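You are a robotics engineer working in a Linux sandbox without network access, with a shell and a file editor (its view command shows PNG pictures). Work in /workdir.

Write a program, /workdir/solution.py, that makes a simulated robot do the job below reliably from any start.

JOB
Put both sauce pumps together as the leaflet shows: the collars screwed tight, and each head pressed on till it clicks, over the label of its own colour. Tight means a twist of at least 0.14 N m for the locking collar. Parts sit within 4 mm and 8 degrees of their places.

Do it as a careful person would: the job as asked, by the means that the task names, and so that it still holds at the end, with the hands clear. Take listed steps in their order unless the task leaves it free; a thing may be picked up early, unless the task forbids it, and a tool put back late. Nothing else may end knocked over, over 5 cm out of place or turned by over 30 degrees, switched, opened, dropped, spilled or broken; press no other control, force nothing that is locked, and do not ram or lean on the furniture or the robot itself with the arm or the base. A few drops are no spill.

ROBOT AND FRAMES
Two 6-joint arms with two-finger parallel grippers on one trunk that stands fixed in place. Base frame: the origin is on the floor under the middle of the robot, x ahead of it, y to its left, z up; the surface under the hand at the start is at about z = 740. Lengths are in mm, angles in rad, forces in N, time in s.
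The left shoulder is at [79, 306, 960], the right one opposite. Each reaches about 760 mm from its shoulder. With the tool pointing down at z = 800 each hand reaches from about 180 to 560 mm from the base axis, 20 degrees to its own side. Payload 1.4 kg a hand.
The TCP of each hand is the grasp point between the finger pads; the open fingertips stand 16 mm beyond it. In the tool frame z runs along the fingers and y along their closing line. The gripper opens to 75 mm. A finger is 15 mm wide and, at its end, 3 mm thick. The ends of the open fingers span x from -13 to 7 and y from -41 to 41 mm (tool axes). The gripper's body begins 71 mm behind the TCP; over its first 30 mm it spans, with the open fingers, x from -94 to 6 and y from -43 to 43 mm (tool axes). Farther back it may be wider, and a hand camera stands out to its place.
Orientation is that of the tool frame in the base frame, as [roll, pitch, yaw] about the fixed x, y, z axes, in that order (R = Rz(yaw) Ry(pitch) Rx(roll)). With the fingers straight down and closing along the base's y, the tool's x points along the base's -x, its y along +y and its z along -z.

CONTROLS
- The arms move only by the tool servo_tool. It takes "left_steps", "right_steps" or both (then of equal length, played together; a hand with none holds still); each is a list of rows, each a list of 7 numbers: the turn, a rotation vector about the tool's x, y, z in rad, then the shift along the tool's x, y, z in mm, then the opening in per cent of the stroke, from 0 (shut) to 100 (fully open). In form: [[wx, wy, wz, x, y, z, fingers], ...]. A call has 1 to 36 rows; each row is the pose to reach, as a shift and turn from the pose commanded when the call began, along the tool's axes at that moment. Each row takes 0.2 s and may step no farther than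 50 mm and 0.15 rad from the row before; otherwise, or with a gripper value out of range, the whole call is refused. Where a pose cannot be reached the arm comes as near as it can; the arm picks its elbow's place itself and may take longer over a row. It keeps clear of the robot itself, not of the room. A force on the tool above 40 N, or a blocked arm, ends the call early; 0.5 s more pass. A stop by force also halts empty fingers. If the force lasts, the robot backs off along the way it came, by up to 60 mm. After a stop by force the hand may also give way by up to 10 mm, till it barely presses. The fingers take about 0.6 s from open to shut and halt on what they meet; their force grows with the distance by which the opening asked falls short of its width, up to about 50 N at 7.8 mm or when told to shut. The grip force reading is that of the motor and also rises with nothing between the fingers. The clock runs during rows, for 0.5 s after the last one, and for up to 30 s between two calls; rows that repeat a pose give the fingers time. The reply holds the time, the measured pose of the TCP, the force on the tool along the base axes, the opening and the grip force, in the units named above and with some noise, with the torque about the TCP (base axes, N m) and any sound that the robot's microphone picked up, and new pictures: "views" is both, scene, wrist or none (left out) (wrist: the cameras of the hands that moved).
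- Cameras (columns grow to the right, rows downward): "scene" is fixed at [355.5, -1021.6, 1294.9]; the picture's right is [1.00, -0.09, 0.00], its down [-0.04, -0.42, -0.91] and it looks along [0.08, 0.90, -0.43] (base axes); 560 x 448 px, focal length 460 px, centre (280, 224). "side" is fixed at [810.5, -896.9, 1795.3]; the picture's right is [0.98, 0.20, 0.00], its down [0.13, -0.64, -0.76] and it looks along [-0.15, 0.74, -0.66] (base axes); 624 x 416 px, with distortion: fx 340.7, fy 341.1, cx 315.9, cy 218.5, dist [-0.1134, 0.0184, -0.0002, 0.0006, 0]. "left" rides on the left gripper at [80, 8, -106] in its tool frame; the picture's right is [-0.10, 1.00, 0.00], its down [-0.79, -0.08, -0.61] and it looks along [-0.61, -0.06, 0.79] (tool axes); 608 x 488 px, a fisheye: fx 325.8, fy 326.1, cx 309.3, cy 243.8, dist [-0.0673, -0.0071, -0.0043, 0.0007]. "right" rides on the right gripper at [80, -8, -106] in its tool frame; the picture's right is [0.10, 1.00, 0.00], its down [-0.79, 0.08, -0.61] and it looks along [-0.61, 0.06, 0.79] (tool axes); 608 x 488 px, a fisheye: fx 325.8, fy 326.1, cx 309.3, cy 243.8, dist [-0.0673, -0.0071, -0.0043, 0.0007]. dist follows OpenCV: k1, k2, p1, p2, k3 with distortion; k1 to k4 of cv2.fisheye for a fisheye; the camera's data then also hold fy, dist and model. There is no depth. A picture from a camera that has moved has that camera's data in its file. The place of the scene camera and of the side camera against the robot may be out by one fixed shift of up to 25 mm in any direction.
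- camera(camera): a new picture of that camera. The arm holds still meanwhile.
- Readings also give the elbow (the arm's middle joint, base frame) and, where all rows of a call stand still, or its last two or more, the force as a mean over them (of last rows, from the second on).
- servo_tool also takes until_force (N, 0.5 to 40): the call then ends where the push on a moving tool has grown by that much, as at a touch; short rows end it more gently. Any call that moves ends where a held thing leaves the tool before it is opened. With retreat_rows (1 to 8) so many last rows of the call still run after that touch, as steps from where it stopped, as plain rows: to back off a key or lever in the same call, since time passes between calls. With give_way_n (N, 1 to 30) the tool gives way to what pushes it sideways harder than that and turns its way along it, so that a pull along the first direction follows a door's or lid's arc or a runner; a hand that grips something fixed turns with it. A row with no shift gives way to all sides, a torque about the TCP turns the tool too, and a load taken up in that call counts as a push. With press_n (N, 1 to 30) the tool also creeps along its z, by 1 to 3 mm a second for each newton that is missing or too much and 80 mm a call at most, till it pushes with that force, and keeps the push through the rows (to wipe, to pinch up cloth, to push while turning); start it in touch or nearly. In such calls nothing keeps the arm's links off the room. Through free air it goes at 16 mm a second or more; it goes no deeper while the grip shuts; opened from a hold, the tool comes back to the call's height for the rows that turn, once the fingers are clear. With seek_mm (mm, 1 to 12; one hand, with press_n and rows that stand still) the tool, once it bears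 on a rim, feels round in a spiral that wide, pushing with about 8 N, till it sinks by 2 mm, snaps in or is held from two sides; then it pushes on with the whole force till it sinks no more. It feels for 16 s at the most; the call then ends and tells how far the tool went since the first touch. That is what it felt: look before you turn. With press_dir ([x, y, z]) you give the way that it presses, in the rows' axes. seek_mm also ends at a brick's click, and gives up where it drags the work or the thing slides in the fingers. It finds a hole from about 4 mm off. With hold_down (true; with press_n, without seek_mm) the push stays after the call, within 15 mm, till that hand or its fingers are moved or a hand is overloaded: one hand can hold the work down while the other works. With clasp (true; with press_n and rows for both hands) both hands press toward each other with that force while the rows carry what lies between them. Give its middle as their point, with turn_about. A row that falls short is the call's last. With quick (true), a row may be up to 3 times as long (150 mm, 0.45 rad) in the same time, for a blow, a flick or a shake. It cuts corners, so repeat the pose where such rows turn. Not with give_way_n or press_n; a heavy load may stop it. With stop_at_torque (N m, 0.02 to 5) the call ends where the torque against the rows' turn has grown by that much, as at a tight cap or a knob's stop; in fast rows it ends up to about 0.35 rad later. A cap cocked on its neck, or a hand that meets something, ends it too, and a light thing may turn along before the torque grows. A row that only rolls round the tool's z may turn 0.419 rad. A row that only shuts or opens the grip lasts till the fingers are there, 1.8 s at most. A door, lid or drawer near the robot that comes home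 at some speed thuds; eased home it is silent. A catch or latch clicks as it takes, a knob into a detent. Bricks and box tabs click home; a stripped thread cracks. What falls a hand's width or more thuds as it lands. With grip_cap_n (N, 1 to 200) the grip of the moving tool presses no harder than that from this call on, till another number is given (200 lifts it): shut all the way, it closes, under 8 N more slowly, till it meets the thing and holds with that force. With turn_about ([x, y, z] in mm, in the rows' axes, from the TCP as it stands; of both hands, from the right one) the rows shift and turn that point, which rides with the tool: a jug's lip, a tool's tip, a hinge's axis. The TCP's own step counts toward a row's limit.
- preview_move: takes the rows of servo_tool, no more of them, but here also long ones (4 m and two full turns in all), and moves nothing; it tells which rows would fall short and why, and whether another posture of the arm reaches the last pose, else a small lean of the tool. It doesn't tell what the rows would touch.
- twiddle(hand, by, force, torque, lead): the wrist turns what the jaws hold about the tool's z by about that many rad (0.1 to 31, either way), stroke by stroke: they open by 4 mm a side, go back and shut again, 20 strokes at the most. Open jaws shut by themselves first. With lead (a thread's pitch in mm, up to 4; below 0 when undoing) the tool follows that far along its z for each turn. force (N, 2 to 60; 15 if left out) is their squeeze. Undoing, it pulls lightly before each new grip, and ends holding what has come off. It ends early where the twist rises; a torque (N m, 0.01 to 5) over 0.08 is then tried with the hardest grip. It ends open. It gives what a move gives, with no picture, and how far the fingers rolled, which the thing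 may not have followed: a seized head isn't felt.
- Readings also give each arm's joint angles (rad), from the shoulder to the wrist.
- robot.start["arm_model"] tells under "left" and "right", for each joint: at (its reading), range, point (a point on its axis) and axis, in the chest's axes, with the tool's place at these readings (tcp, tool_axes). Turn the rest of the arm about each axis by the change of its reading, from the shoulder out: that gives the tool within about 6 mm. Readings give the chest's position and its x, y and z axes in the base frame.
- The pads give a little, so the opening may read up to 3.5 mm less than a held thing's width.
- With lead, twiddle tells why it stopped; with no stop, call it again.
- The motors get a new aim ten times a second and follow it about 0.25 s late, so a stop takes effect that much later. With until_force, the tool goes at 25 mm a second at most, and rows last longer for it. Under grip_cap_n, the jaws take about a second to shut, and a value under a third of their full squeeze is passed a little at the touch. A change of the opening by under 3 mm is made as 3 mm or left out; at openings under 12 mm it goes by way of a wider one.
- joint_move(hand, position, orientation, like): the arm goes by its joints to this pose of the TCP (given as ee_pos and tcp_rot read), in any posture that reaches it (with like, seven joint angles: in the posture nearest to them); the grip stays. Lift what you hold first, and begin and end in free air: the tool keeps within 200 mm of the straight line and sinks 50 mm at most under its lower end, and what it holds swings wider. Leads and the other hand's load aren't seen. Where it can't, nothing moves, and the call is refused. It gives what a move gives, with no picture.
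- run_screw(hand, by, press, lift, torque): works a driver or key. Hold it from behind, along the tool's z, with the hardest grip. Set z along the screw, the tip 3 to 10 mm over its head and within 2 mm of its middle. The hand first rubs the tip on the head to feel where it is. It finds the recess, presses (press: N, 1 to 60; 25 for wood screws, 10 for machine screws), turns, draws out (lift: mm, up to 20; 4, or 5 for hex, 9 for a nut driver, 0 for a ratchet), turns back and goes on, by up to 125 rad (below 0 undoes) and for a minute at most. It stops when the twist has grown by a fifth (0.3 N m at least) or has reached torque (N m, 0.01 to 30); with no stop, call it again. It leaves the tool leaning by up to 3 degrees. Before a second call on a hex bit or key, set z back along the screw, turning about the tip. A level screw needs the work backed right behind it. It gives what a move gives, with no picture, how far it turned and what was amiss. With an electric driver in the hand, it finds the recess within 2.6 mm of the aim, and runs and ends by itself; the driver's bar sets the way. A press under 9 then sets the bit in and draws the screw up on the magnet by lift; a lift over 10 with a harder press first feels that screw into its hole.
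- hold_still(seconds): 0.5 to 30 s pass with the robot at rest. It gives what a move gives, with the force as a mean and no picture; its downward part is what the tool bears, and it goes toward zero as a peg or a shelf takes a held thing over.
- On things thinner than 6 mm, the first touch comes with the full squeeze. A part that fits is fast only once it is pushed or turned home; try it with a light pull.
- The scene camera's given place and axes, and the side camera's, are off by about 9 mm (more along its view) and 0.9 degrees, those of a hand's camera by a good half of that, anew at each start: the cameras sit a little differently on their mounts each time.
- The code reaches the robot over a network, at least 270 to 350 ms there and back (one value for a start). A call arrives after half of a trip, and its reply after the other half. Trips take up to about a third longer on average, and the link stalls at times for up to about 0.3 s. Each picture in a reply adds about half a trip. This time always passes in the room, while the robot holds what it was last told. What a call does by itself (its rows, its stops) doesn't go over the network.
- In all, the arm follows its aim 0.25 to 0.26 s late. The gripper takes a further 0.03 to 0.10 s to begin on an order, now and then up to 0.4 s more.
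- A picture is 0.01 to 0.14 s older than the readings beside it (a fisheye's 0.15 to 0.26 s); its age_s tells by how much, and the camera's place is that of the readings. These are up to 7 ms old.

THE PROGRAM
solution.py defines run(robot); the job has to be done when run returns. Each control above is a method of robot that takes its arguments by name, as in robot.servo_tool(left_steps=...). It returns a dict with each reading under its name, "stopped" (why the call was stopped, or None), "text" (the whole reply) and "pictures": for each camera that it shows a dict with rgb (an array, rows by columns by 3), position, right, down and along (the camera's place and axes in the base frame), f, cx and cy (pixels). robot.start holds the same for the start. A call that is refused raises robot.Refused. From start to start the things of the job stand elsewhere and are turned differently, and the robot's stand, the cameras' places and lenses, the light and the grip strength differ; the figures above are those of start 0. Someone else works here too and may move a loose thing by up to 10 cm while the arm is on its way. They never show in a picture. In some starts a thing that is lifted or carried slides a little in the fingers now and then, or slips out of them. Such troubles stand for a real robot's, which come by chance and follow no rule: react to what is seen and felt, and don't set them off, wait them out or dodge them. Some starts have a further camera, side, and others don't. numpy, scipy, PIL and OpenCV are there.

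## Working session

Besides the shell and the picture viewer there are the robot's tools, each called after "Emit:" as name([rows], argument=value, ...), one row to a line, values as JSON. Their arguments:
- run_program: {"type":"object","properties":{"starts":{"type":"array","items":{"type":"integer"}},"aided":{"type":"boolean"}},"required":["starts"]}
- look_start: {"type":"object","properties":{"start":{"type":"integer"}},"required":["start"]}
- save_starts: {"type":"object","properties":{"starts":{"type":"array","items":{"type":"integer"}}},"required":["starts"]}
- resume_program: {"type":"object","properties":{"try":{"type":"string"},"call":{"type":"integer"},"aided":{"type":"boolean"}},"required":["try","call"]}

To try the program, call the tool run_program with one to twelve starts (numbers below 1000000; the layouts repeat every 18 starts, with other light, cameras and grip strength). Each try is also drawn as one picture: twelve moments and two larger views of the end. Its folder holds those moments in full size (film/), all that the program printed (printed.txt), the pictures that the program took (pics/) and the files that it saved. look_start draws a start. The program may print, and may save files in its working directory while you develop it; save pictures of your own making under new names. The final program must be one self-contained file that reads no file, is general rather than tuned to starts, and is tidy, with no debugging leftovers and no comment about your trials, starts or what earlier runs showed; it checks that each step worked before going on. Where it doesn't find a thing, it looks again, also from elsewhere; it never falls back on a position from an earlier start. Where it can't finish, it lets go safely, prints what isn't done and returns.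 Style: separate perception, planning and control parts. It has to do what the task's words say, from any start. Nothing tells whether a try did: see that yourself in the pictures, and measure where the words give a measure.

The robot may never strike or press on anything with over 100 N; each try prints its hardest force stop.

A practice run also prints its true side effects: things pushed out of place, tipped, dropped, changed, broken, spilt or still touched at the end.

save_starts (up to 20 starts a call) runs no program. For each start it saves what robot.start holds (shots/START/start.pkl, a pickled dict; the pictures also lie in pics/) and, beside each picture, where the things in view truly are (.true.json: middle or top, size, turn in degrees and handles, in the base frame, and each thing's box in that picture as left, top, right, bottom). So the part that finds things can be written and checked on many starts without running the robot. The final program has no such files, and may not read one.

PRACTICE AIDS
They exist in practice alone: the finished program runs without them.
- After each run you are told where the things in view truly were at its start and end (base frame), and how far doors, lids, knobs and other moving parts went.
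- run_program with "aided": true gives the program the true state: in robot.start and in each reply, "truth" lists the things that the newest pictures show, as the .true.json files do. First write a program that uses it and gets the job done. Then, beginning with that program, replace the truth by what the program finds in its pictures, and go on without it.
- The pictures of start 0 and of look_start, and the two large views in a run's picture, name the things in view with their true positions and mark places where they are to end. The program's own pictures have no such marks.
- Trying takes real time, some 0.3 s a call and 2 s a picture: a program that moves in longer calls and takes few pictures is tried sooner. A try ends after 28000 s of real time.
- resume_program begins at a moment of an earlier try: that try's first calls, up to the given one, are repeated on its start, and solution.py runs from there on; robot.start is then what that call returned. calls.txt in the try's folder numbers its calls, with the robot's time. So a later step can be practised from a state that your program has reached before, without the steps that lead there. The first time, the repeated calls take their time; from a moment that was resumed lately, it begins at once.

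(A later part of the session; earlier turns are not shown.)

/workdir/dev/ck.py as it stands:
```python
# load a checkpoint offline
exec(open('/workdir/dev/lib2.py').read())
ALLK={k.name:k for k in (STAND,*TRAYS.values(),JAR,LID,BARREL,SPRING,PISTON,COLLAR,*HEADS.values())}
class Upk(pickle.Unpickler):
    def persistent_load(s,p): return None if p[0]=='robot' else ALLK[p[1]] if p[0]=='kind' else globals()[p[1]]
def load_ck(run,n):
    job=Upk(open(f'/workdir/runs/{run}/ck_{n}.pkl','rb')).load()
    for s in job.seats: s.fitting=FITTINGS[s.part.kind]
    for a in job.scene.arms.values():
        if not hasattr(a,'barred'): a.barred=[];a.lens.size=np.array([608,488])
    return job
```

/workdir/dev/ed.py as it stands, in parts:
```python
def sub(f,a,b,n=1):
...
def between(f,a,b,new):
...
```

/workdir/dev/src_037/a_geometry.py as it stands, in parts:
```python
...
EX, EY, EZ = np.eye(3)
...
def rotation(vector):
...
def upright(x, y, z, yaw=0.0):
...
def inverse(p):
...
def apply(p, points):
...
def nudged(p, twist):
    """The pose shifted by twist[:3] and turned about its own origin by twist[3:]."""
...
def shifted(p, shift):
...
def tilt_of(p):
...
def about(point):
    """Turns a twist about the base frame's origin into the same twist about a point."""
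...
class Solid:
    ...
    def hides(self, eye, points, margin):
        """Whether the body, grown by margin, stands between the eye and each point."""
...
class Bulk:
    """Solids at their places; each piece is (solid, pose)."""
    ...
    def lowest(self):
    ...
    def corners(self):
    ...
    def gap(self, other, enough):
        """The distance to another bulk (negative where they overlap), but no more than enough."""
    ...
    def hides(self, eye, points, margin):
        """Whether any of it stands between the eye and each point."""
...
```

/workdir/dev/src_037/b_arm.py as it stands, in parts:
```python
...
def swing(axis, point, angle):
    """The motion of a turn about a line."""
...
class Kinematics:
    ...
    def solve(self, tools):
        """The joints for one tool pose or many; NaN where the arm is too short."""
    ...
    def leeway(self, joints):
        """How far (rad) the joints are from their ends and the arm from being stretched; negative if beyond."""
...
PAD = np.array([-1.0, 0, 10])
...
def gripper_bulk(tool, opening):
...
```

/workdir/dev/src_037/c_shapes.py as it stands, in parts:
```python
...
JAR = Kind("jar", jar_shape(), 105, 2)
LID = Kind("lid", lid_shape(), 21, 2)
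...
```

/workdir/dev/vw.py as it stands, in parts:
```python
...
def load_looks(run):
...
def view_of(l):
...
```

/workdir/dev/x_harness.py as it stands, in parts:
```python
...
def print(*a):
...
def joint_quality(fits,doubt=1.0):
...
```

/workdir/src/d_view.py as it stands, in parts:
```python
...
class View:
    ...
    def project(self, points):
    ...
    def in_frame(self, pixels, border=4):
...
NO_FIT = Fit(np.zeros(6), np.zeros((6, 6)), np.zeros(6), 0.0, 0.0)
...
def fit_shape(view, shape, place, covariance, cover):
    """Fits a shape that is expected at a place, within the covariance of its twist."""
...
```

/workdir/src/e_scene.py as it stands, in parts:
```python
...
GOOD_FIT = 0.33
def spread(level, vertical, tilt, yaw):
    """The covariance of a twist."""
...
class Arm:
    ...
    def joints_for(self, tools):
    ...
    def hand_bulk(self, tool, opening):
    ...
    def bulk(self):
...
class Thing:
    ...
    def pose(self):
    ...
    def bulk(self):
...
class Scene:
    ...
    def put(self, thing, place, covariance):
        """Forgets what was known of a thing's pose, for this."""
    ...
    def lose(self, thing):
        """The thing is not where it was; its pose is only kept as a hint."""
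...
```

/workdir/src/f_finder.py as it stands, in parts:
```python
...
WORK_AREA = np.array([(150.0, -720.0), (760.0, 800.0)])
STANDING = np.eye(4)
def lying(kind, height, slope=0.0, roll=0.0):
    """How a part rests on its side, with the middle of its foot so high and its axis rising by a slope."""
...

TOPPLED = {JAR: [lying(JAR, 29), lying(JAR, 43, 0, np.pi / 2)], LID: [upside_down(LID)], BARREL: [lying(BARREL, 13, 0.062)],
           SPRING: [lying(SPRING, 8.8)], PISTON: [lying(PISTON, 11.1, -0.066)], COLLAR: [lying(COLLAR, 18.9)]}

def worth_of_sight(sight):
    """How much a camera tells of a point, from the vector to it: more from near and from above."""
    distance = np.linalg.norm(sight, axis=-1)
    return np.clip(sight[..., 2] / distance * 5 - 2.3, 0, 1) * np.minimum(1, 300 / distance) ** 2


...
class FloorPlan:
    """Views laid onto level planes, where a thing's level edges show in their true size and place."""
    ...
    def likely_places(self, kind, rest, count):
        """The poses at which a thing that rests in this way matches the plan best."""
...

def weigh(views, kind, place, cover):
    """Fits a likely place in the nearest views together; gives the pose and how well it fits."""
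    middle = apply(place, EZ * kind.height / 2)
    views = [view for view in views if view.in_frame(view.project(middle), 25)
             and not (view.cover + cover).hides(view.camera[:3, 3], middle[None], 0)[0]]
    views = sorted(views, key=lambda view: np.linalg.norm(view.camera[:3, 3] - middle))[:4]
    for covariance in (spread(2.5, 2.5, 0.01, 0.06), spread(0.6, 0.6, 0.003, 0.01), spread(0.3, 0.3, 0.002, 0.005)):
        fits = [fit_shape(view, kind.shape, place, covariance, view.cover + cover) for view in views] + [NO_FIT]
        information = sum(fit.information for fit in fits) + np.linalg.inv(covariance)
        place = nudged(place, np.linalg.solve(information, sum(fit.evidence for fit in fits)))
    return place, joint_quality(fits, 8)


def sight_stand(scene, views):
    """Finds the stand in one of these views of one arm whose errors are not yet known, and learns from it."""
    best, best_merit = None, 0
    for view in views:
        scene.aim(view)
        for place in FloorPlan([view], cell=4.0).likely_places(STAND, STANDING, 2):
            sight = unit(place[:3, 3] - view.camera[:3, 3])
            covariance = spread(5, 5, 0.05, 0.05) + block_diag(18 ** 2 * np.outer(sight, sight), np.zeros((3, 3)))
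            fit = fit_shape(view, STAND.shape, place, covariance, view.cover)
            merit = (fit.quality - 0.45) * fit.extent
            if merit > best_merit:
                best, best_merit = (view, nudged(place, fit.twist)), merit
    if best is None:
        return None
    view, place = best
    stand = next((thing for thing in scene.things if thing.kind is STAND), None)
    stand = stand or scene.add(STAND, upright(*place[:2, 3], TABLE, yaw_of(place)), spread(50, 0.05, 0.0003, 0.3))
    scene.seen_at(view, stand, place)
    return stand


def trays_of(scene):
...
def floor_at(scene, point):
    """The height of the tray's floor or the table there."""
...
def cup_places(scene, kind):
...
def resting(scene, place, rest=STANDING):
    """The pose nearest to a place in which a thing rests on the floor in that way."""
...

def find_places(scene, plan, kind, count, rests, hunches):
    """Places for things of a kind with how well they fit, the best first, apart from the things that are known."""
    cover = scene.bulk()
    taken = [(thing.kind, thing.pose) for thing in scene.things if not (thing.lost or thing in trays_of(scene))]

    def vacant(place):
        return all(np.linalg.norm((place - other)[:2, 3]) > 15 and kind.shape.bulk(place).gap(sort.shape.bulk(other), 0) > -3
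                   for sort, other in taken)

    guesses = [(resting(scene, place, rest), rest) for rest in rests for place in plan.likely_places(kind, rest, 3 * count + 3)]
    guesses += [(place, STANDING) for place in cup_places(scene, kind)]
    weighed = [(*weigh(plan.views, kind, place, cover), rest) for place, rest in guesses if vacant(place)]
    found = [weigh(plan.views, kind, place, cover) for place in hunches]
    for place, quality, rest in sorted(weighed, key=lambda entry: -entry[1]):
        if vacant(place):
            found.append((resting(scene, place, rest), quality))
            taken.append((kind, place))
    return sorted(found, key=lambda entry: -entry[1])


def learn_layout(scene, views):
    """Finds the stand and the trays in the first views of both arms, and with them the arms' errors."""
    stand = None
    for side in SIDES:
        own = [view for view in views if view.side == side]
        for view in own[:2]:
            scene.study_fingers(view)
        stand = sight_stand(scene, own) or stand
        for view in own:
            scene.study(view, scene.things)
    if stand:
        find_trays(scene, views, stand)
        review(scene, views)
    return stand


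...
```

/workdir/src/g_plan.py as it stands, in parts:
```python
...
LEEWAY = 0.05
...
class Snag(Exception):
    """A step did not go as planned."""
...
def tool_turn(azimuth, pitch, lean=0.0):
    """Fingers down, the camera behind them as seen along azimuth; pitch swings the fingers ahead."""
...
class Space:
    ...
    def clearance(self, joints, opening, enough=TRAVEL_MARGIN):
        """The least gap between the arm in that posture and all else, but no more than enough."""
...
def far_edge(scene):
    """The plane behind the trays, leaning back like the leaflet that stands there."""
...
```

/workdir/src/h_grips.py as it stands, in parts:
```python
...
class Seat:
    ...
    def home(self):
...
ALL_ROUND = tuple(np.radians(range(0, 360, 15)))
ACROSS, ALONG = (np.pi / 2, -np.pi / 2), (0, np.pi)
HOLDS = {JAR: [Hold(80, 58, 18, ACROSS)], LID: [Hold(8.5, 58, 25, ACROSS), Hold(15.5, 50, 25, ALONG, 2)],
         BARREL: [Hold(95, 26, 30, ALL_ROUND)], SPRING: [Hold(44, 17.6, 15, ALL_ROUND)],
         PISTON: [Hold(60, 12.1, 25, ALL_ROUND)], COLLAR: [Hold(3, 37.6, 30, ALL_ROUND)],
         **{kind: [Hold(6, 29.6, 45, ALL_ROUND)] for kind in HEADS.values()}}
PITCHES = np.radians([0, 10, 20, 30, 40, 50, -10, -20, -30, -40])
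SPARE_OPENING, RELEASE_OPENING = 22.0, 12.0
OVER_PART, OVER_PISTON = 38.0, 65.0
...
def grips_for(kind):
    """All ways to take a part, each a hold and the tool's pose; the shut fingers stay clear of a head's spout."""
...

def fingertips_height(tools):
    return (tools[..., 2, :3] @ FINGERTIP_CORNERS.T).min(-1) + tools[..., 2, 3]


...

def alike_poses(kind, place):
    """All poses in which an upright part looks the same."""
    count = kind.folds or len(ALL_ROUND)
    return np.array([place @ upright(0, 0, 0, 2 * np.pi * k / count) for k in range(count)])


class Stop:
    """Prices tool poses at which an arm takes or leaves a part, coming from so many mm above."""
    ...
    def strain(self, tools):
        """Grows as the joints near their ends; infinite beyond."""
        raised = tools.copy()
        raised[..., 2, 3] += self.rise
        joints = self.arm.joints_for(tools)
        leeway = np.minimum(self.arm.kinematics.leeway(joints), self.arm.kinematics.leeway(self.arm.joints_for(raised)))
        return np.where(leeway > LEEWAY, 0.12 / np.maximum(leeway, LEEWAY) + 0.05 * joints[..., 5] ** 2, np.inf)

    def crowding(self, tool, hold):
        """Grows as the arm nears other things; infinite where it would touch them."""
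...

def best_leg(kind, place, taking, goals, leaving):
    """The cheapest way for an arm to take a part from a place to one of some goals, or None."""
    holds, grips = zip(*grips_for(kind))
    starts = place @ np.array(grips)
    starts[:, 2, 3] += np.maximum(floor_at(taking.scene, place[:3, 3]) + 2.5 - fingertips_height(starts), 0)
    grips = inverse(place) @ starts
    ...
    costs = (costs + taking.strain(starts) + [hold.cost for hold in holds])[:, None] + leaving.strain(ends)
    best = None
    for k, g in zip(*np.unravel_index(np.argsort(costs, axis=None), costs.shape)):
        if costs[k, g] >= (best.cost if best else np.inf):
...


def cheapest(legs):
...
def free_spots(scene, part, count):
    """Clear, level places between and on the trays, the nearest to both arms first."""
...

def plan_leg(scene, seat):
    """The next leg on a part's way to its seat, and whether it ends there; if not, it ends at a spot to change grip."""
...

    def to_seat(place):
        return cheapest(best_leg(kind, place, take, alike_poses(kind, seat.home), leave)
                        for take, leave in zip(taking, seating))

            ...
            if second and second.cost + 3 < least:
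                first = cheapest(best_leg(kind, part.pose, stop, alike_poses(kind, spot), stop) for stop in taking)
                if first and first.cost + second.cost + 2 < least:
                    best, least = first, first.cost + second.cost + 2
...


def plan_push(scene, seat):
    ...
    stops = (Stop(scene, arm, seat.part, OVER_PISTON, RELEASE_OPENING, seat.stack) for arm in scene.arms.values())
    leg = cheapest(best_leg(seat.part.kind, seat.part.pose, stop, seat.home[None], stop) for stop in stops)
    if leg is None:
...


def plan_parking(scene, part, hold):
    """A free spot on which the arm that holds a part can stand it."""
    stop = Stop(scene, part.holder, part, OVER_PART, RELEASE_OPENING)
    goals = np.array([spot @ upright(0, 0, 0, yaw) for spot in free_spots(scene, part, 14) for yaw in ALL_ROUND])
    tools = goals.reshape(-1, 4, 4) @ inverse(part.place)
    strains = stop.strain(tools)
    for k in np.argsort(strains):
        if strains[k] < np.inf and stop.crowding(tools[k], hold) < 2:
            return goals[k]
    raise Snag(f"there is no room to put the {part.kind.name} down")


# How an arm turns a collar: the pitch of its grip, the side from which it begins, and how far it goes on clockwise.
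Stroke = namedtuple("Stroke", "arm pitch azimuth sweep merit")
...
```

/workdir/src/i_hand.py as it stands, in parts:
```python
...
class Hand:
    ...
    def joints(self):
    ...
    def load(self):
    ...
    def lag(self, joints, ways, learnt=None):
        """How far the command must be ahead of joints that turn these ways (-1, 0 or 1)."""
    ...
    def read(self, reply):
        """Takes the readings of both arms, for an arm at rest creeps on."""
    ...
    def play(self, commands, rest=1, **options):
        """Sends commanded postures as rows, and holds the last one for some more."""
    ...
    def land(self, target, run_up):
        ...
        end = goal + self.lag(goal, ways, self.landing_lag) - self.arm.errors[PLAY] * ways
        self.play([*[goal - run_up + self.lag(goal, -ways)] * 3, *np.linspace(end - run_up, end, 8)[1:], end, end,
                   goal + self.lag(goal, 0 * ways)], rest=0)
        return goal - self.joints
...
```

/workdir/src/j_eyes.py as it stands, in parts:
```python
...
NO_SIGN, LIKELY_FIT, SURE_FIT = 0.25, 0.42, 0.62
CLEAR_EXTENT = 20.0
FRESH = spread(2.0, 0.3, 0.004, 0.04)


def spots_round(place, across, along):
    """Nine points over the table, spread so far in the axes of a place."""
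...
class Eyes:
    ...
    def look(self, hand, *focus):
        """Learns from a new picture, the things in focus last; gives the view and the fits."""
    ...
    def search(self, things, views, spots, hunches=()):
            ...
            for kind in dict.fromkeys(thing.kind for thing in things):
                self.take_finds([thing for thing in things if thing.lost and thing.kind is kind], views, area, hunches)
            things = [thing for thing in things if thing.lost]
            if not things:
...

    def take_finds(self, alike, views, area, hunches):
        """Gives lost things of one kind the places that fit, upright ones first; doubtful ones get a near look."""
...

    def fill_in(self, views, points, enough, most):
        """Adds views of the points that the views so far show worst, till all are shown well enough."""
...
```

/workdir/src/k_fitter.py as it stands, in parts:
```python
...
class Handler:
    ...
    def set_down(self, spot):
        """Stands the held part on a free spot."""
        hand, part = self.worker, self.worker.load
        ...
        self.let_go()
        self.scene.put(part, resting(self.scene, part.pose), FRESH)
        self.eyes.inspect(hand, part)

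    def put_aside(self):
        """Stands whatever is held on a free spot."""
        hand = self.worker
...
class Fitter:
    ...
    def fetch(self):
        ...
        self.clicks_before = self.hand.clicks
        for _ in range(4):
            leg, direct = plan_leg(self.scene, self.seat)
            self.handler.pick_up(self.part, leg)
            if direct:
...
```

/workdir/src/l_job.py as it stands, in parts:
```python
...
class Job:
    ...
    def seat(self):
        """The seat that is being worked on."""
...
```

View /workdir/v/a.jpg

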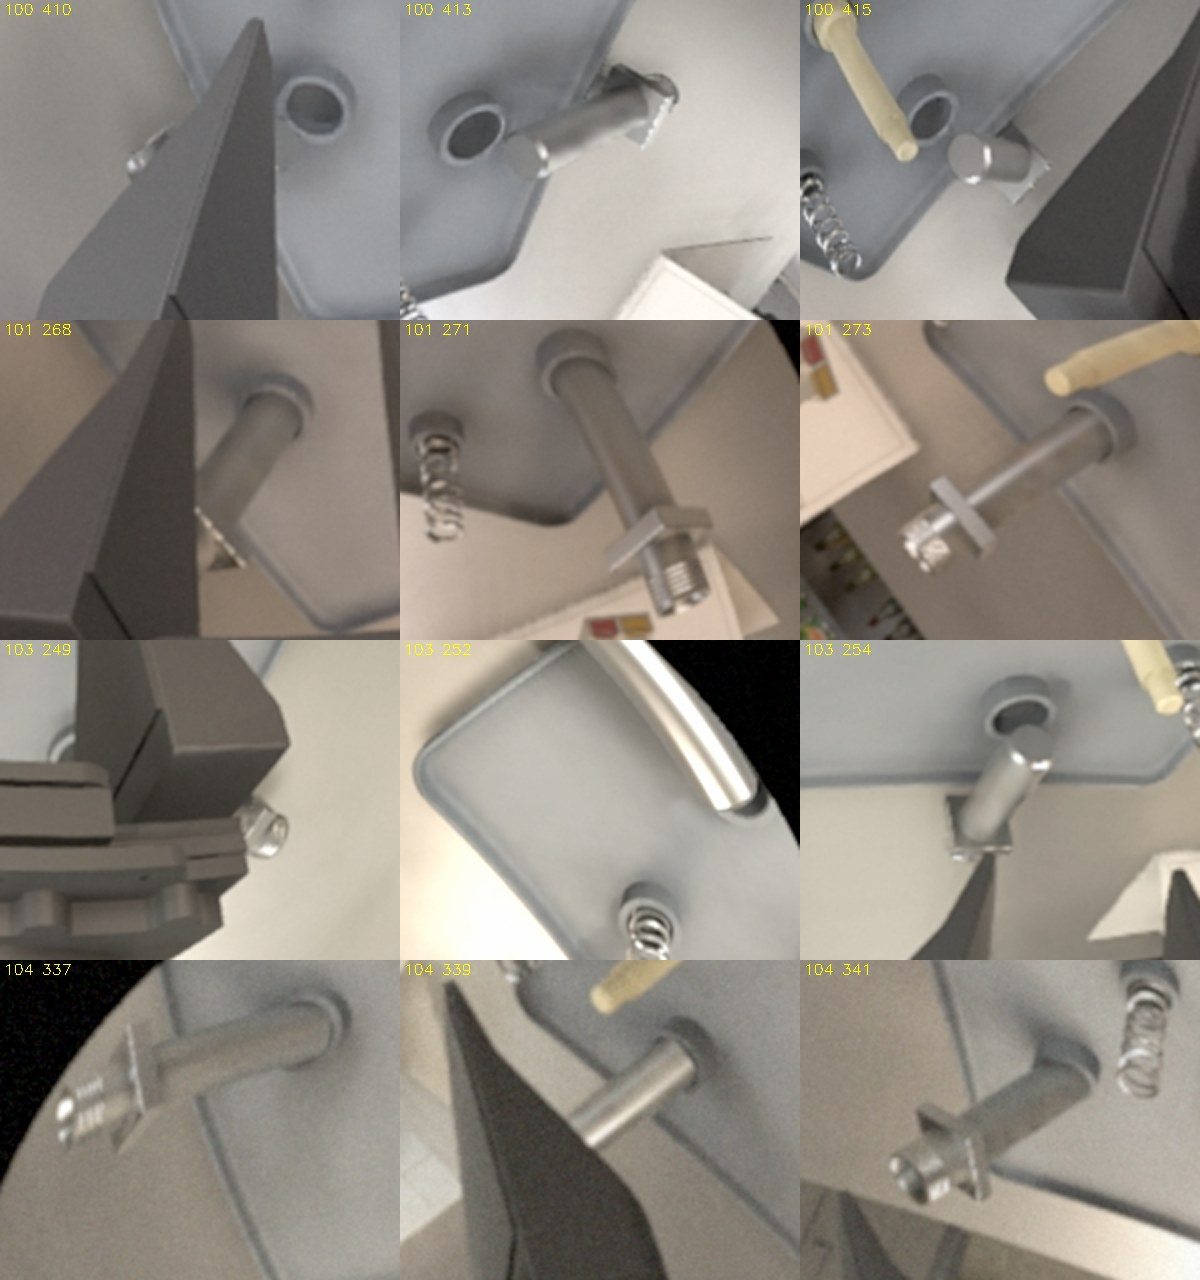

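```bash
cd /workdir && export OMP_NUM_THREADS=1 OPENBLAS_NUM_THREADS=1; rm -rf dev/src_038; cp -r src dev/src_038; cat > dev/t40.py <<'E'
exec(open('/workdir/dev/vw.py').read().split("if __name__")[0])
exec(open('/workdir/dev/ck.py').read().split('\n',2)[2])
CASES=((100,406,(661,414,767),106),(101,264,(520,364,801),16),(103,245,(519,-328,767),95),(104,333,(546,339,799),32))
def case(s,n0,count=5,skip=0):
    L=load_looks('038_start%d'%s);job=load_ck('038_start%d'%s,n0);views=[]
    for n in [n for n in L if n>n0][skip:skip+count]:
        l=L[n];v=view_of(l);v.cover=gripper_bulk(*l['tools'][l['side']]);views.append(v)
    return job,views
def weigh2(views, kind, place, cover, doubt):
    middle = apply(place, EZ * kind.height / 2)
    views = [view for view in views if view.in_frame(view.project(middle), 25)
             and not (view.cover + cover).hides(view.camera[:3, 3], middle[None], 0)[0]]
    views = sorted(views, key=lambda view: np.linalg.norm(view.camera[:3, 3] - middle))[:4]
    for view in views*2:
        fit = fit_shape(view, kind.shape, place, doubt, view.cover + cover)
        if fit.quality>GOOD_FIT:
            damping = np.linalg.inv(np.eye(6) + fit.information @ spread(1.5,1.5,.02,.02))
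            doubt = np.linalg.inv(np.linalg.inv(doubt)+damping@fit.information);doubt=(doubt+doubt.T)/2
            place = nudged(place, doubt@damping@fit.evidence)
    for covariance in (spread(1.5, 1.5, 0.02, 0.02), spread(0.6, 0.6, 0.005, 0.005)):
        fits = [fit_shape(view, kind.shape, place, covariance, view.cover + cover) for view in views] + [NO_FIT]
        information = sum(fit.information for fit in fits) + np.linalg.inv(covariance)
        place = nudged(place, np.linalg.solve(information, sum(fit.evidence for fit in fits)))
    return place, joint_quality(fits, 8),[(round(f.quality,2),round(f.extent)) for f in fits[:-1]]
def doubt_of(kind,place,pivot):
    axis=np.r_[0,0,0,place[:3,2]]
    m=about(-place[:3,2]*pivot)
    return m@spread(3,6,.13,.1)@m.T+np.outer(axis,axis)*.3**2
if __name__=='__main__':
  for s,n0,c,tl in CASES:
    job,views=case(s,n0);sc=job.scene;part=job.seat.part;kind=part.kind;cover=sc.bulk()
    t0=time.time()
    pts=spots_round(part.pose,90,90);area=np.clip([pts[:, :2].min(0) - 200, pts[:, :2].max(0) + 200], *WORK_AREA)
    plan=FloorPlan(views,area)
    g=[(resting(sc,p,r),55) for r in TOPPLED[kind] for p in plan.likely_places(kind,r,6)]
    cup=min(cup_places(sc,kind),key=lambda p:np.linalg.norm(p[:3,3]-part.pose[:3,3]))
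    g+=[(nudged(cup,np.r_[0,0,5,.4*np.cos(a),.4*np.sin(a),0]),0) for a in np.arange(8)*np.pi/4]
    print('==',s,c,tl)
    for p,pv in g:
        q=weigh2(views,kind,p,cover,doubt_of(kind,p,pv))
        print(apply(p,EZ*55).round(),'->',apply(q[0],EZ*55).round(),'t%.0f'%np.degrees(tilt_of(q[0])),'%.2f'%q[1],[(float(a),b) for a,b in q[2]])
    print(time.time()-t0)
E
python dev/t40.py
```

```text
== 100 (661, 414, 767) 106
[661. 413. 756.] -> [659. 418. 759.] t95 0.46 [(0.62, 79), (0.38, 63), (0.35, 45)]
[676. 438. 756.] -> [673. 440. 753.] t79 0.22 [(0.21, 25), (0.34, 75), (0.17, 40), (0.08, 36)]
[640. 404. 760.] -> [642. 405. 758.] t85 0.27 [(0.31, 78), (0.2, 65), (0.34, 45)]
[637. 427. 760.] -> [636. 422. 764.] t85 0.26 [(0.3, 71), (0.29, 69), (0.19, 46)]
[520. 381. 760.] -> [520. 380. 759.] t86 0.15 [(0.11, 61), (0.21, 66)]
[320. 368. 756.] -> [320. 369. 758.] t81 0.55 [(0.63, 52)]
[596. 387. 800.] -> [596. 387. 795.] t24 0.09 [(0.12, 82), (0.09, 70), (0.06, 51)]
[611. 393. 799.] -> [613. 392. 799.] t24 0.12 [(0.13, 94), (0.14, 69), (0.09, 36)]
[617. 408. 799.] -> [625. 404. 795.] t28 0.14 [(0.19, 95), (0.05, 63), (0.18, 24)]
[611. 423. 799.] -> [608. 437. 784.] t37 0.18 [(0.04, 47), (0.32, 74), (0.14, 42)]
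[596. 430. 800.] -> [588. 417. 792.] t20 0.16 [(0.08, 64), (0.14, 81), (0.08, 68), (0.42, 47)]
[581. 423. 800.] -> [587. 417. 791.] t21 0.14 [(0.08, 64), (0.15, 82), (0.07, 69), (0.33, 55)]
[575. 408. 800.] -> [576. 407. 794.] t25 0.09 [(0.04, 92), (0.09, 73), (0.12, 80), (0.13, 65)]
[581. 393. 800.] -> [580. 392. 800.] t23 0.08 [(0.06, 103), (0.14, 36), (0.09, 87), (0.07, 68)]
10.25694751739502
== 101 (520, 364, 801) 16
[445. 148. 756.] -> [445. 148. 756.] t86 0.00 []
[453. 163. 756.] -> [453. 163. 756.] t86 0.00 []
[433. 248. 760.] -> [432. 251. 750.] t83 0.27 [(0.17, 54), (0.42, 41), (0.3, 34)]
[287. 295. 760.] -> [288. 295. 761.] t87 0.12 [(0.11, 69), (0.15, 61)]
[449. 310. 760.] -> [446. 308. 767.] t82 0.20 [(0.13, 64), (0.19, 41), (0.24, 48), (0.32, 42)]
[213. 380. 756.] -> [213. 380. 756.] t87 0.31 [(0.35, 64)]
[497. 343. 800.] -> [511. 367. 801.] t17 0.52 [(0.53, 34), (0.56, 79), (0.54, 84), (0.53, 65)]
[512. 350. 800.] -> [520. 366. 794.] t25 0.30 [(0.2, 80), (0.08, 18), (0.37, 63), (0.47, 63)]
[519. 365. 800.] -> [511. 368. 802.] t16 0.59 [(0.6, 79), (0.67, 86), (0.61, 34), (0.54, 67)]
[512. 380. 800.] -> [511. 368. 802.] t16 0.58 [(0.55, 79), (0.68, 85), (0.64, 33), (0.54, 66)]
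[497. 386. 800.] -> [511. 368. 802.] t16 0.59 [(0.67, 86), (0.6, 79), (0.6, 34), (0.54, 67)]
[482. 380. 800.] -> [483. 381. 798.] t22 0.16 [(0.21, 92), (0.24, 60), (0.08, 87), (0.14, 76)]
[476. 365. 800.] -> [498. 368. 794.] t6 0.19 [(0.18, 88), (0.16, 68), (0.13, 86), (0.29, 69)]
[482. 350. 800.] -> [484. 352. 800.] t24 0.15 [(0.16, 58), (0.09, 91), (0.19, 89), (0.17, 85)]
9.986488819122314
== 103 (519, -328, 767) 95
[ 518. -328.  760.] -> [ 517. -333.  766.] t95 0.64 [(0.72, 94), (0.64, 67), (0.59, 55)]
[ 498. -322.  760.] -> [ 497. -329.  764.] t92 0.35 [(0.47, 90), (0.25, 57), (0.31, 53)]
[ 495. -331.  760.] -> [ 498. -331.  758.] t83 0.30 [(0.3, 89), (0.3, 58), (0.33, 51)]
[ 538. -309.  756.] -> [ 538. -307.  758.] t85 0.27 [(0.35, 65), (0.27, 63), (0.21, 48)]
[ 538. -286.  756.] -> [ 541. -285.  756.] t92 0.23 [(0.35, 64), (0.2, 65), (0.16, 46)]
[ 493. -343.  760.] -> [ 490. -341.  756.] t99 0.30 [(0.55, 67), (0.24, 64), (0.15, 72)]
[ 460. -354.  800.] -> [ 460. -356.  801.] t22 0.20 [(0.22, 69), (0.12, 63), (0.28, 72)]
[ 475. -348.  800.] -> [ 475. -352.  797.] t24 0.18 [(0.19, 93), (0.17, 73), (0.23, 56)]
[ 481. -333.  800.] -> [ 482. -334.  799.] t24 0.13 [(0.19, 95), (0.09, 73), (0.1, 50)]
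[ 475. -318.  800.] -> [ 473. -320.  798.] t22 0.11 [(0.14, 106), (0.11, 89), (0.07, 64), (0.08, 64)]
[ 460. -312.  800.] -> [ 456. -315.  799.] t23 0.19 [(0.22, 115), (0.1, 74), (0.28, 61)]
[ 445. -318.  800.] -> [ 446. -319.  802.] t23 0.15 [(0.16, 97), (0.13, 83), (0.17, 64)]
[ 438. -333.  800.] -> [ 439. -338.  802.] t21 0.20 [(0.18, 84), (0.25, 78)]
[ 445. -348.  800.] -> [ 447. -347.  798.] t26 0.17 [(0.12, 80), (0.21, 70), (0.21, 77)]
13.450488090515137
== 104 (546, 339, 799) 32
[443. 248. 760.] -> [443. 249. 757.] t83 0.29 [(0.23, 68), (0.24, 46), (0.45, 56)]
[494. 301. 760.] -> [493. 301. 757.] t85 0.20 [(0.21, 48), (0.2, 72), (0.23, 48)]
[503. 249. 760.] -> [506. 250. 758.] t87 0.24 [(0.16, 58), (0.4, 53), (0.2, 72), (0.25, 59)]
[503. 267. 760.] -> [501. 265. 766.] t88 0.22 [(0.17, 87), (0.32, 62), (0.23, 73)]
[497. 280. 760.] -> [490. 282. 749.] t99 0.25 [(0.3, 35), (0.34, 52), (0.17, 48)]
[479. 273. 760.] -> [479. 273. 760.] t86 0.00 []
[524. 327. 800.] -> [547. 337. 800.] t31 0.60 [(0.52, 65), (0.71, 81), (0.64, 27), (0.61, 44)]
[539. 334. 800.] -> [547. 337. 800.] t31 0.52 [(0.43, 54), (0.58, 81), (0.63, 27), (0.55, 46)]
[546. 349. 800.] -> [547. 337. 801.] t31 0.61 [(0.53, 64), (0.74, 82), (0.61, 26), (0.61, 43)]
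[539. 364. 800.] -> [547. 337. 800.] t31 0.52 [(0.47, 62), (0.61, 27), (0.57, 80), (0.54, 46)]
[524. 370. 800.] -> [553. 341. 791.] t24 0.29 [(0.24, 64), (0.36, 19), (0.38, 79), (0.25, 45)]
[509. 364. 800.] -> [514. 360. 797.] t19 0.16 [(0.16, 91), (0.28, 38), (0.15, 52), (0.12, 60)]
[503. 349. 800.] -> [488. 350. 787.] t41 0.15 [(0.1, 92), (0.35, 61), (0.15, 58), (0.08, 72)]
[509. 333. 800.] -> [518. 346. 805.] t9 0.20 [(0.18, 92), (0.35, 32), (0.19, 75), (0.18, 47)]
7.768917560577393
```

```bash
cd /workdir && export OMP_NUM_THREADS=1 OPENBLAS_NUM_THREADS=1; python - <<'E'
exec(open('dev/ed.py').read())
f='src/f_finder.py'
sub(f,'''TOPPLED = {JAR: [lying(JAR, 29), lying(JAR, 43, 0, np.pi / 2)], LID''','''TOPPLED = {JAR: [lying(JAR, 43, 0, np.pi / 2), lying(JAR, 29)], LID''')
sub(f,'''def worth_of_sight(sight):''','''def has_toppled(place):
    return tilt_of(place) > 0.2


def worth_of_sight(sight):''')
between(f,'def weigh(views','def sight_stand','''def nearest_views(views, kind, place, cover):
    middle = apply(place, EZ * kind.height / 2)
    views = [view for view in views if view.in_frame(view.project(middle), 25)
             and not (view.cover + cover).hides(view.camera[:3, 3], middle[None], 0)[0]]
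    return sorted(views, key=lambda view: np.linalg.norm(view.camera[:3, 3] - middle))[:4]


def weigh(views, kind, place, cover, doubt=8.0):
    """Fits a likely place in the nearest views together; gives the pose and how well it fits."""
    views = nearest_views(views, kind, place, cover)
    for covariance in (spread(2.5, 2.5, 0.01, 0.06), spread(0.6, 0.6, 0.003, 0.01), spread(0.3, 0.3, 0.002, 0.005)):
        fits = [fit_shape(view, kind.shape, place, covariance, view.cover + cover) for view in views] + [NO_FIT]
        information = sum(fit.information for fit in fits) + np.linalg.inv(covariance)
        place = nudged(place, np.linalg.solve(information, sum(fit.evidence for fit in fits)))
    return place, joint_quality(fits, doubt)


def home_in(views, kind, place, pivot, cover):
    """Like weigh, for a part that may be tipped and rolled any way about a point so far along its axis."""
    lever, roll = about(-pivot * place[:3, 2]), np.r_[0, 0, 0, 0.3 * place[:3, 2]]
    covariance = lever @ spread(3, 6, 0.13, 0.1) @ lever.T + np.outer(roll, roll)
    for view in nearest_views(views, kind, place, cover) * 2:
        fit = fit_shape(view, kind.shape, place, covariance, view.cover + cover)
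        if fit.quality > GOOD_FIT:
            damping = np.linalg.inv(np.eye(6) + fit.information @ spread(1.5, 1.5, 0.02, 0.02))
            covariance = np.linalg.inv(np.linalg.inv(covariance) + damping @ fit.information)
            place = nudged(place, covariance @ damping @ fit.evidence)
    return weigh(views, kind, place, cover, 20.0)


''')
between(f,'def find_places','def learn_layout','''def standing_places(scene, plan, kind, count, hunches=()):
    """Places for upright things of a kind, with how well they fit."""
    cover, known = scene.bulk(), known_places(scene)
    guesses = [resting(scene, place) for place in plan.likely_places(kind, STANDING, 3 * count + 3)] + cup_places(scene, kind)
    weighed = [weigh(plan.views, kind, place, cover) for place in guesses if is_vacant(kind, place, known)]
    return ([(resting(scene, place), quality) for place, quality in best_apart(kind, weighed, known)]
            + [weigh(plan.views, kind, place, cover) for place in hunches])


def toppled_places(scene, plan, kind):
    """Places for things of a kind that lie, maybe with one end on something, or lean in a cup."""
    cover, known, half = scene.bulk(), known_places(scene), kind.height / 2
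    guesses = [(shifted(swing(np.cross(place[:3, 2], EZ), apply(place, EZ * half), slope) @ place, EZ * half * abs(slope) / 2), half)
               for rest in TOPPLED.get(kind, []) for guess in plan.likely_places(kind, rest, 5)
               for place in [resting(scene, guess, rest)] for slope in (0, -0.28, 0.28)]
    guesses += [(nudged(place, np.r_[0, 0, 5, 0.4 * rotation(EZ * way)[0]]), 0)
                for place in cup_places(scene, kind) for way in np.arange(6) * np.pi / 3]
    weighed = [home_in(plan.views, kind, place, pivot, cover) for place, pivot in guesses if is_vacant(kind, place, known)]
    return best_apart(kind, weighed, known)


def known_places(scene):
    return [(thing.kind, thing.pose) for thing in scene.things if not (thing.lost or thing in trays_of(scene))]


def is_vacant(kind, place, taken):
    return all(np.linalg.norm((place - other)[:2, 3]) > 15 and kind.shape.bulk(place).gap(sort.shape.bulk(other), 0) > -3
               for sort, other in taken)


def best_apart(kind, weighed, taken):
    """Of weighed places, those that overlap no better one and nothing that is taken."""
    found = []
    for place, quality in sorted(weighed, key=lambda entry: -entry[1]):
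        if is_vacant(kind, place, taken + [(kind, other) for other, _ in found]):
            found.append((place, quality))
    return found


''')
f='src/j_eyes.py'
between(f,'    def take_finds','    def fill_in','''    def take_finds(self, alike, views, found):
        """Gives lost things of one kind the places that fit best; doubtful ones get a near look."""
        for place, quality in sorted(found, key=lambda entry: -entry[1]):
            thing = next((thing for thing in alike if thing.lost), None)
            if thing and quality > LIKELY_FIT:
                doubtful = quality < SURE_FIT or has_toppled(place)
                if doubtful:
                    self.fill_in(views, [apply(place, EZ * thing.kind.height / 2)], np.inf, 1)
                self.scene.put(thing, place, ASKEW if has_toppled(place) else FRESH)
                if doubtful and self.scene.fit(views[-1], thing).quality < LIKELY_FIT + 0.04:
                    self.scene.lose(thing)

''')
sub(f,'''                self.take_finds([thing for thing in things if thing.lost and thing.kind is kind], views, area, hunches)
''','''                alike, plan = [thing for thing in things if thing.kind is kind], FloorPlan(views[:], area)
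                self.take_finds(alike, views, standing_places(self.scene, plan, kind, len(alike), hunches))
                if any(thing.lost for thing in alike):
                    self.take_finds(alike, views, toppled_places(self.scene, plan, kind))
''')
sub(f,'FRESH = spread(2.0, 0.3, 0.004, 0.04)\n','FRESH, ASKEW = spread(2.0, 0.3, 0.004, 0.04), spread(2.5, 2.0, 0.03, 0.04)\n')
f='src/i_hand.py'
sub(f,'''        self.play([*[goal - run_up + self.lag(goal, -ways)] * 3, *np.linspace(end - run_up, end, 8)[1:], end, end,
                   goal + self.lag(goal, 0 * ways)], rest=0)''','''        back = goal - run_up + self.lag(goal, -ways)
        self.play([*np.linspace(self.command, back, 4)[1:], back, back, *np.linspace(end - run_up, end, 8)[1:], end, end,
                   goal + self.lag(goal, 0 * ways)], rest=0)''')
E
cat > dev/t41.py <<'E'
exec(open('/workdir/dev/t40.py').read().split("def weigh2")[0])
for s,n0,c,tl in CASES:
  for skip in (0,5) if s!=103 else (0,):
    job,views=case(s,n0,5,skip);sc=job.scene;part=job.seat.part;kind=part.kind
    t0=time.time()
    pts=spots_round(part.pose,90,90);area=np.clip([pts[:, :2].min(0) - 200, pts[:, :2].max(0) + 200], *WORK_AREA)
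    plan=FloorPlan(views,area)
    r=toppled_places(sc,plan,kind)
    print('==',s,c,tl,' | '.join('%s t%.0f %.2f'%(apply(p,EZ*55).round(),np.degrees(tilt_of(p)),q) for p,q in r[:3]),'%.0f s'%(time.time()-t0))
    if not skip: pickle.dump(r[0][0],open('/workdir/dev/top%d.pkl'%s,'wb'))
E
python dev/t41.py
```

```text
== 100 (661, 414, 767) 106 [661. 412. 765.] t106 0.65 | [ 602. -238.  800.] t23 0.00 13 s
== 100 (661, 414, 767) 106 [660. 412. 767.] t105 0.69 | [588. 384. 795.] t27 0.20 | [ 602. -238.  800.] t23 0.00 10 s
== 101 (520, 364, 801) 16 [511. 367. 802.] t17 0.55 | [429. 247. 777.] t91 0.18 7 s
== 101 (520, 364, 801) 16 [511. 367. 803.] t17 0.49 | [396. 228. 773.] t103 0.34 9 s
== 103 (519, -328, 767) 95 [ 517. -333.  767.] t95 0.59 15 s
== 104 (546, 339, 799) 32 [547. 338. 800.] t32 0.62 | [444. 246. 753.] t87 0.27 | [ 501. -290.  806.] t24 0.23 8 s
== 104 (546, 339, 799) 32 [548. 338. 799.] t32 0.57 | [569. 307. 761.] t71 0.27 | [580. 398. 782.] t103 0.21 14 s
```

```bash
cd /workdir && export OMP_NUM_THREADS=1 OPENBLAS_NUM_THREADS=1; python - <<'E'
exec(open('dev/ed.py').read())
f='src/h_grips.py'
sub(f,'''def fingertips_height(tools):''','''def level_grips(kind, place, heights):
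    """Ways to take a toppled part at some heights along it, with the fingers closing level."""
    hold, heading = HOLDS[kind][0], np.arctan2(place[1, 2], place[0, 2])
    turns = [place[:3, :3].T @ tool_turn(heading + flip, pitch) for flip in ALONG for pitch in PITCHES]
    grips = [(hold._replace(height=height), pose(EZ * (height + 5) - turn @ PAD, turn)) for height in heights for turn in turns]
    return [(hold, grip) for hold, grip in grips if gripper_bulk(grip, hold.width + 3).gap(kind.shape.bulk(np.eye(4)), 1) > 0]


def fingertips_height(tools):''')
between(f,'def best_leg(','    best = None\n    for k, g','''def best_leg(ways, place, taking, goals, leaving):
    """The cheapest of some ways for an arm to take a part from a place to one of some goals, or None."""
    if not ways:
        return None
    holds, grips = zip(*ways)
    starts = place @ np.array(grips)
    floor = floor_at(taking.scene, apply(place, EZ * holds[0].height))
    starts[:, 2, 3] += np.maximum(floor + 2.5 - fingertips_height(starts), 0)
    grips = inverse(place) @ starts
    ends = goals @ grips[:, None]
    costs = (taking.strain(starts) + [hold.cost for hold in holds])[:, None] + leaving.strain(ends)
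''')
sub(f,'''        """Grows as the joints near their ends; infinite beyond."""
''','''        """Grows as the tool slants and the joints near their ends; infinite beyond, or if the fingers don't close level."""
''')
sub(f,'''        return np.where(leeway > LEEWAY, 0.12 / np.maximum(leeway, LEEWAY) + 0.05 * joints[..., 5] ** 2, np.inf)
''','''        slant, cant = np.arccos(np.clip(-tools[..., 2, 2], -1, 1)), np.abs(tools[..., 2, 1])
        strain = 0.12 / np.maximum(leeway, LEEWAY) + 0.05 * joints[..., 5] ** 2 + 2.5 * slant ** 2 + 30 * cant ** 2
        return np.where((leeway > LEEWAY) & (cant < 0.2), strain, np.inf)
''')
sub(f,'best_leg(kind, place, take, alike_poses(kind, seat.home), leave)','best_leg(grips_for(kind), place, take, alike_poses(kind, seat.home), leave)')
sub(f,'''                first = cheapest(best_leg(kind, part.pose, stop, alike_poses(kind, spot), stop) for stop in taking)
''','''                first = cheapest(best_leg(grips_for(kind), part.pose, stop, alike_poses(kind, spot), stop) for stop in taking)
''')
sub(f,'best_leg(seat.part.kind, seat.part.pose, stop, seat.home[None], stop)','best_leg(grips_for(seat.part.kind), seat.part.pose, stop, seat.home[None], stop)')
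sub(f,'''    count = kind.folds or len(ALL_ROUND)
    return np.array([place @ upright(0, 0, 0, 2 * np.pi * k / count) for k in range(count)])
''','''    return turned_round([place], kind.folds or len(ALL_ROUND))
''')
sub(f,'''def alike_poses(kind, place):''','''def turned_round(places, count=len(ALL_ROUND)):
    """Each of some places, turned about its own axis in so many even steps."""
    return np.array([place @ upright(0, 0, 0, 2 * np.pi * k / count) for place in places for k in range(count)]).reshape(-1, 4, 4)


def alike_poses(kind, place):''')
sub(f,'''def plan_leg(scene, seat):''','''def lying_spots(kind, spots):
    return [spot @ rest for spot in turned_round(spots, 12) for rest in TOPPLED.get(kind, [])[:1]]


def plan_righting(scene, part):
    """The leg that stands a toppled part on a free spot or, first, lays it so that a hand can stand it up."""
    kind, spots = part.kind, free_spots(scene, part, 8)
    stops = [Stop(scene, arm, part, OVER_PART, SPARE_OPENING) for arm in scene.arms.values()]

    def leg(ways, place, goals):
        return cheapest(best_leg(ways, place, stop, turned_round(goals), stop) for stop in stops)

    def stand_up(place):
        return leg(grips_for(kind) if tilt_of(place) < 0.7 else level_grips(kind, place, [HOLDS[kind][0].height]), place, spots)

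    best = stand_up(part.pose)
    least = best.cost if best else np.inf
    by_middle = level_grips(kind, part.pose, kind.height * np.array([0.45, 0.3, 0.55]))
    for spot in lying_spots(kind, spots) if least > 10 else []:
        second = stand_up(spot)
        first = second and second.cost + 3 < least and leg(by_middle, part.pose, [spot])
        if first and first.cost + second.cost + 2 < least:
            best, least = first, first.cost + second.cost + 2
    if best is None:
        raise Snag(f"no grip stands the {kind.name} up")
    return best


def plan_leg(scene, seat):''')
between(f,'def plan_parking','# How an arm turns','''def plan_parking(scene, part, hold):
    """A free spot on which the arm that holds a part can stand it, or else lay it."""
    stop, spots = Stop(scene, part.holder, part, OVER_PART, RELEASE_OPENING), free_spots(scene, part, 14)
    for goals in (turned_round(spots), turned_round(lying_spots(part.kind, spots))):
        tools = goals @ inverse(part.place)
        strains = stop.strain(tools)
        for k in np.argsort(strains):
            if strains[k] < 6 and stop.crowding(tools[k], hold) < 2:
                return goals[k]
    raise Snag(f"there is no room to put the {part.kind.name} down")


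''')
f='src/k_fitter.py'
sub(f,'"""Stands the held part on a free spot."""','"""Stands or lays the held part on a free spot."""')
sub(f,'''        self.scene.put(part, resting(self.scene, part.pose), FRESH)
''','''        self.scene.put(part, *((part.pose, ASKEW) if has_toppled(spot) else (resting(self.scene, part.pose), FRESH)))
''')
sub(f,'"""Stands whatever is held on a free spot."""','"""Puts whatever is held on a free spot."""')
sub(f,'''        for _ in range(4):
            leg, direct = plan_leg(self.scene, self.seat)
''','''        for _ in range(6):
            leg, direct = (plan_righting(self.scene, self.part), False) if has_toppled(self.part.pose) else plan_leg(self.scene, self.seat)
''')
E
cat > dev/t42.py <<'E'
exec(open('/workdir/dev/t40.py').read().split("def weigh2")[0])
def say(leg,place):
    s=place@leg.grip;e=leg.goal@leg.grip
    return '%s h%.0f slant %.0f->%.0f goal %s t%.0f cost %.1f'%(leg.arm.side,leg.hold.height,np.degrees(np.arccos(-s[2,2])),np.degrees(np.arccos(-e[2,2])),apply(leg.goal,EZ*30).round(),np.degrees(tilt_of(leg.goal)),leg.cost)
def chain(sc,part,seat):
    out=[]
    for k in range(4):
        t0=time.time()
        try:
            leg,direct=(plan_righting(sc,part),False) if has_toppled(part.pose) else plan_leg(sc,seat)
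        except Snag as e: out.append(str(e));break
        out.append(say(leg,part.pose)+' %.0fs'%(time.time()-t0))
        if direct: break
        sc.put(part,leg.goal,FRESH)
    return out
if __name__=='__main__':
  for s,n0,c,tl in CASES:
    job=load_ck('038_start%d'%s,n0);sc=job.scene;part=job.seat.part
    sc.put(part,pickle.load(open('/workdir/dev/top%d.pkl'%s,'rb')),ASKEW)
    print(s,*chain(sc,part,job.seat),sep='\n   ')
  print(sc.arms['left'].kinematics.range)
E
python dev/t42.py
```

```text
100
   no grip stands the barrel up
101
   left h95 slant 13->30 goal [289. -44. 770.] t0 cost 1.3 0s
   left h95 slant 10->10 goal [439. 100. 810.] t0 cost 1.0 0s
103
   right h33 slant 10->18 goal [ 297. -150.  755.] t86 cost 1.0 10s
   left h95 slant 40->46 goal [ 285. -128.  770.] t0 cost 3.4 0s
   left h95 slant 10->10 goal [305.  55. 809.] t0 cost 1.1 0s
104
   left h95 slant 19->50 goal [491.  87. 770.] t0 cost 3.1 0s
   left h95 slant 20->20 goal [307.  82. 811.] t0 cost 1.2 0s
[[-2.58  3.02]
 [-1.54  2.06]
 [ 0.03  3.05]
 [-1.54  1.54]
 [ 0.03  3.11]
 [-2.06  2.06]]
```

```bash
cd /workdir && export OMP_NUM_THREADS=1 OPENBLAS_NUM_THREADS=1; cat > dev/t43.py <<'E'
exec(open('/workdir/dev/t42.py').read().split("if __name__")[0])
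s,n0=100,406
job=load_ck('038_start%d'%s,n0);sc=job.scene;part=job.seat.part;kind=part.kind
sc.put(part,pickle.load(open('/workdir/dev/top%d.pkl'%s,'rb')),ASKEW)
arm=sc.arms['left'];stop=Stop(sc,arm,part,OVER_PART,SPARE_OPENING)
print(part.pose)
for hold,g in level_grips(kind,part.pose,kind.height*np.array([.45,.3,.55])):
    t=part.pose@g;j=arm.joints_for(t)
    print(round(hold.height),t[:3,2].round(2),'lee %.2f'%arm.kinematics.leeway(j),stop.strain(t), stop.space.clearance(j,48,12) if not np.isnan(j).any() else '')
E
python dev/t43.py | awk '$1==33'
```

```text
33 [ 0. -0. -1.] lee -1.00 inf 
33 [ 0.17  0.01 -0.98] lee -1.00 inf 
33 [ 0.34  0.02 -0.94] lee -1.00 inf 
33 [ 0.5   0.03 -0.87] lee 0.20 1.3952902222893742 -5.830543350405772
33 [ 0.64  0.04 -0.77] lee 0.40 1.5297259504310095 -12.089383206970954
33 [ 0.76  0.04 -0.64] lee 0.53 2.132695175900418 -12.294969508783781
33 [-0.17 -0.01 -0.98] lee -1.00 inf 
33 [-0.34 -0.02 -0.94] lee -1.00 inf 
33 [-0.5  -0.03 -0.87] lee -1.00 inf 
33 [ 0. -0. -1.] lee -1.00 inf 
33 [-0.17 -0.01 -0.98] lee -1.00 inf 
33 [-0.34 -0.02 -0.94] lee -1.00 inf 
33 [-0.5  -0.03 -0.87] lee -1.00 inf 
33 [-0.64 -0.04 -0.77] lee -1.00 inf 
33 [-0.76 -0.04 -0.64] lee -1.00 inf 
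33 [ 0.17  0.01 -0.98] lee -0.86 inf 11.554915736119028
33 [ 0.34  0.02 -0.94] lee -0.85 inf 9.77374328640849
33 [ 0.5   0.03 -0.87] lee -0.86 inf 0.47808783215220885
33 [ 0.64  0.04 -0.77] lee -0.87 inf -6.833797497168064
```

```bash
cd /workdir && export OMP_NUM_THREADS=1 OPENBLAS_NUM_THREADS=1; cat >> dev/t43.py <<'E'
print('--')
for hold,g in level_grips(kind,part.pose,[20,33,49,60,66,95]):
    t=part.pose@g;j=arm.joints_for(t)
    if arm.kinematics.leeway(j)>0:
        hb=arm.hand_bulk(t,48)
        print('X',round(hold.height),t[:3,2].round(2),'lee %.2f'%arm.kinematics.leeway(j),'%.1f'%stop.space.clearance(j,48,12),[(x.kind.name,round(hb.gap(x.bulk(),12))) for x in sc.things if x is not part and hb.gap(x.bulk(),12)<12],'low %.0f'%Bulk(hb.pieces[4:]).lowest(),'far %.0f'%(-(hb.corners() @ stop.space.far_edge[:3]).max() - stop.space.far_edge[3]))
E
python dev/t43.py | grep ^X
```

```text
X 20 [ 0.5   0.03 -0.87] lee 0.27 -12.5 [('piston', -12)] low 813 far 122
X 20 [ 0.64  0.04 -0.77] lee 0.45 -11.7 [('piston', -12)] low 791 far 122
X 20 [ 0.76  0.04 -0.64] lee 0.57 -6.9 [('piston', -7)] low 768 far 123
X 33 [ 0.5   0.03 -0.87] lee 0.20 -5.8 [('left tray', 9), ('piston', -6)] low 810 far 109
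X 33 [ 0.64  0.04 -0.77] lee 0.40 -12.1 [('left tray', 9), ('piston', -12)] low 787 far 109
X 33 [ 0.76  0.04 -0.64] lee 0.53 -12.3 [('left tray', 7), ('piston', -12)] low 764 far 110
X 49 [ 0.5   0.03 -0.87] lee 0.09 3.9 [('left tray', 4), ('piston', 4)] low 805 far 93
X 49 [ 0.64  0.04 -0.77] lee 0.34 -0.9 [('left tray', 4), ('piston', -1)] low 783 far 93
X 49 [ 0.76  0.04 -0.64] lee 0.48 -3.0 [('left tray', 4), ('piston', -3)] low 760 far 94
X 60 [ 0.64  0.04 -0.77] lee 0.29 4.1 [('left tray', 4), ('piston', 9)] low 780 far 82
X 60 [ 0.76  0.04 -0.64] lee 0.45 2.6 [('left tray', 3), ('piston', 3)] low 757 far 83
X 66 [ 0.64  0.04 -0.77] lee 0.26 6.2 [('left tray', 6)] low 778 far 76
X 66 [ 0.76  0.04 -0.64] lee 0.42 4.9 [('left tray', 5), ('piston', 9)] low 755 far 77
```

```bash
cd /workdir && export OMP_NUM_THREADS=1 OPENBLAS_NUM_THREADS=1; cat >> dev/t43.py <<'E'
spots=free_spots(sc,part,8);print('Y',[s[:3,3].round() for s in spots])
by=level_grips(kind,part.pose,kind.height*np.array([.45,.3,.55]))
for hold,g in by:
    t=part.pose@g
    if stop.strain(t)<np.inf: print('Y',hold.height,t[:3,2].round(2),stop.strain(t),stop.crowding(t,hold),[stop.space.clearance(arm.joints_for(shifted(t,EZ*u)),48,12) for u in (0,30)])
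for spot in lying_spots(kind,spots)[:12]:
    a=best_leg(by,part.pose,stop,turned_round([spot]),stop)
    b=best_leg(level_grips(kind,spot,[95]),spot,stop,turned_round(spots),stop)
    print('Y',a and a.cost,b and b.cost)
E
python dev/t43.py | grep ^Y
```

```text
Y [array([476., -34., 740.]), array([526.,  -9., 740.]), array([576.,  -9., 740.]), array([376., 216., 740.]), array([576.,  41., 740.]), array([ 451., -259.,  744.]), array([ 526., -284.,  744.]), array([ 576., -284.,  744.])]
Y 49.5 [ 0.64  0.04 -0.77] 1.5917898490996722 inf [np.float64(-0.5228118991270954), np.float64(-0.5444402086137892)]
Y 49.5 [ 0.76  0.04 -0.64] 2.157158472216931 inf [np.float64(-3.0325079039908758), np.float64(-2.4574351983490494)]
Y 33.0 [ 0.5   0.03 -0.87] 1.3952902222893742 inf [np.float64(-5.830543350405772), 12.0]
Y 33.0 [ 0.64  0.04 -0.77] 1.5297259504310095 inf [np.float64(-12.089383206970954), np.float64(-11.533102051451522)]
Y 33.0 [ 0.76  0.04 -0.64] 2.132695175900418 inf [np.float64(-12.294969508783781), np.float64(-12.003045753479812)]
Y 60.50000000000001 [ 0.64  0.04 -0.77] 1.6585645125906427 2.1828052220466625 [np.float64(4.612840156652453), np.float64(8.909053566553965)]
Y 60.50000000000001 [ 0.76  0.04 -0.64] 2.178213674567297 3.6067422117581813 [np.float64(2.5042875309982904), np.float64(7.642305373828876)]
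Y None None
Y None None
Y None None
Y None None
Y None None
Y None None
Y None 3.393668739531242
Y None 3.7826817461730267
Y None None
Y None None
Y None None
Y None None
```

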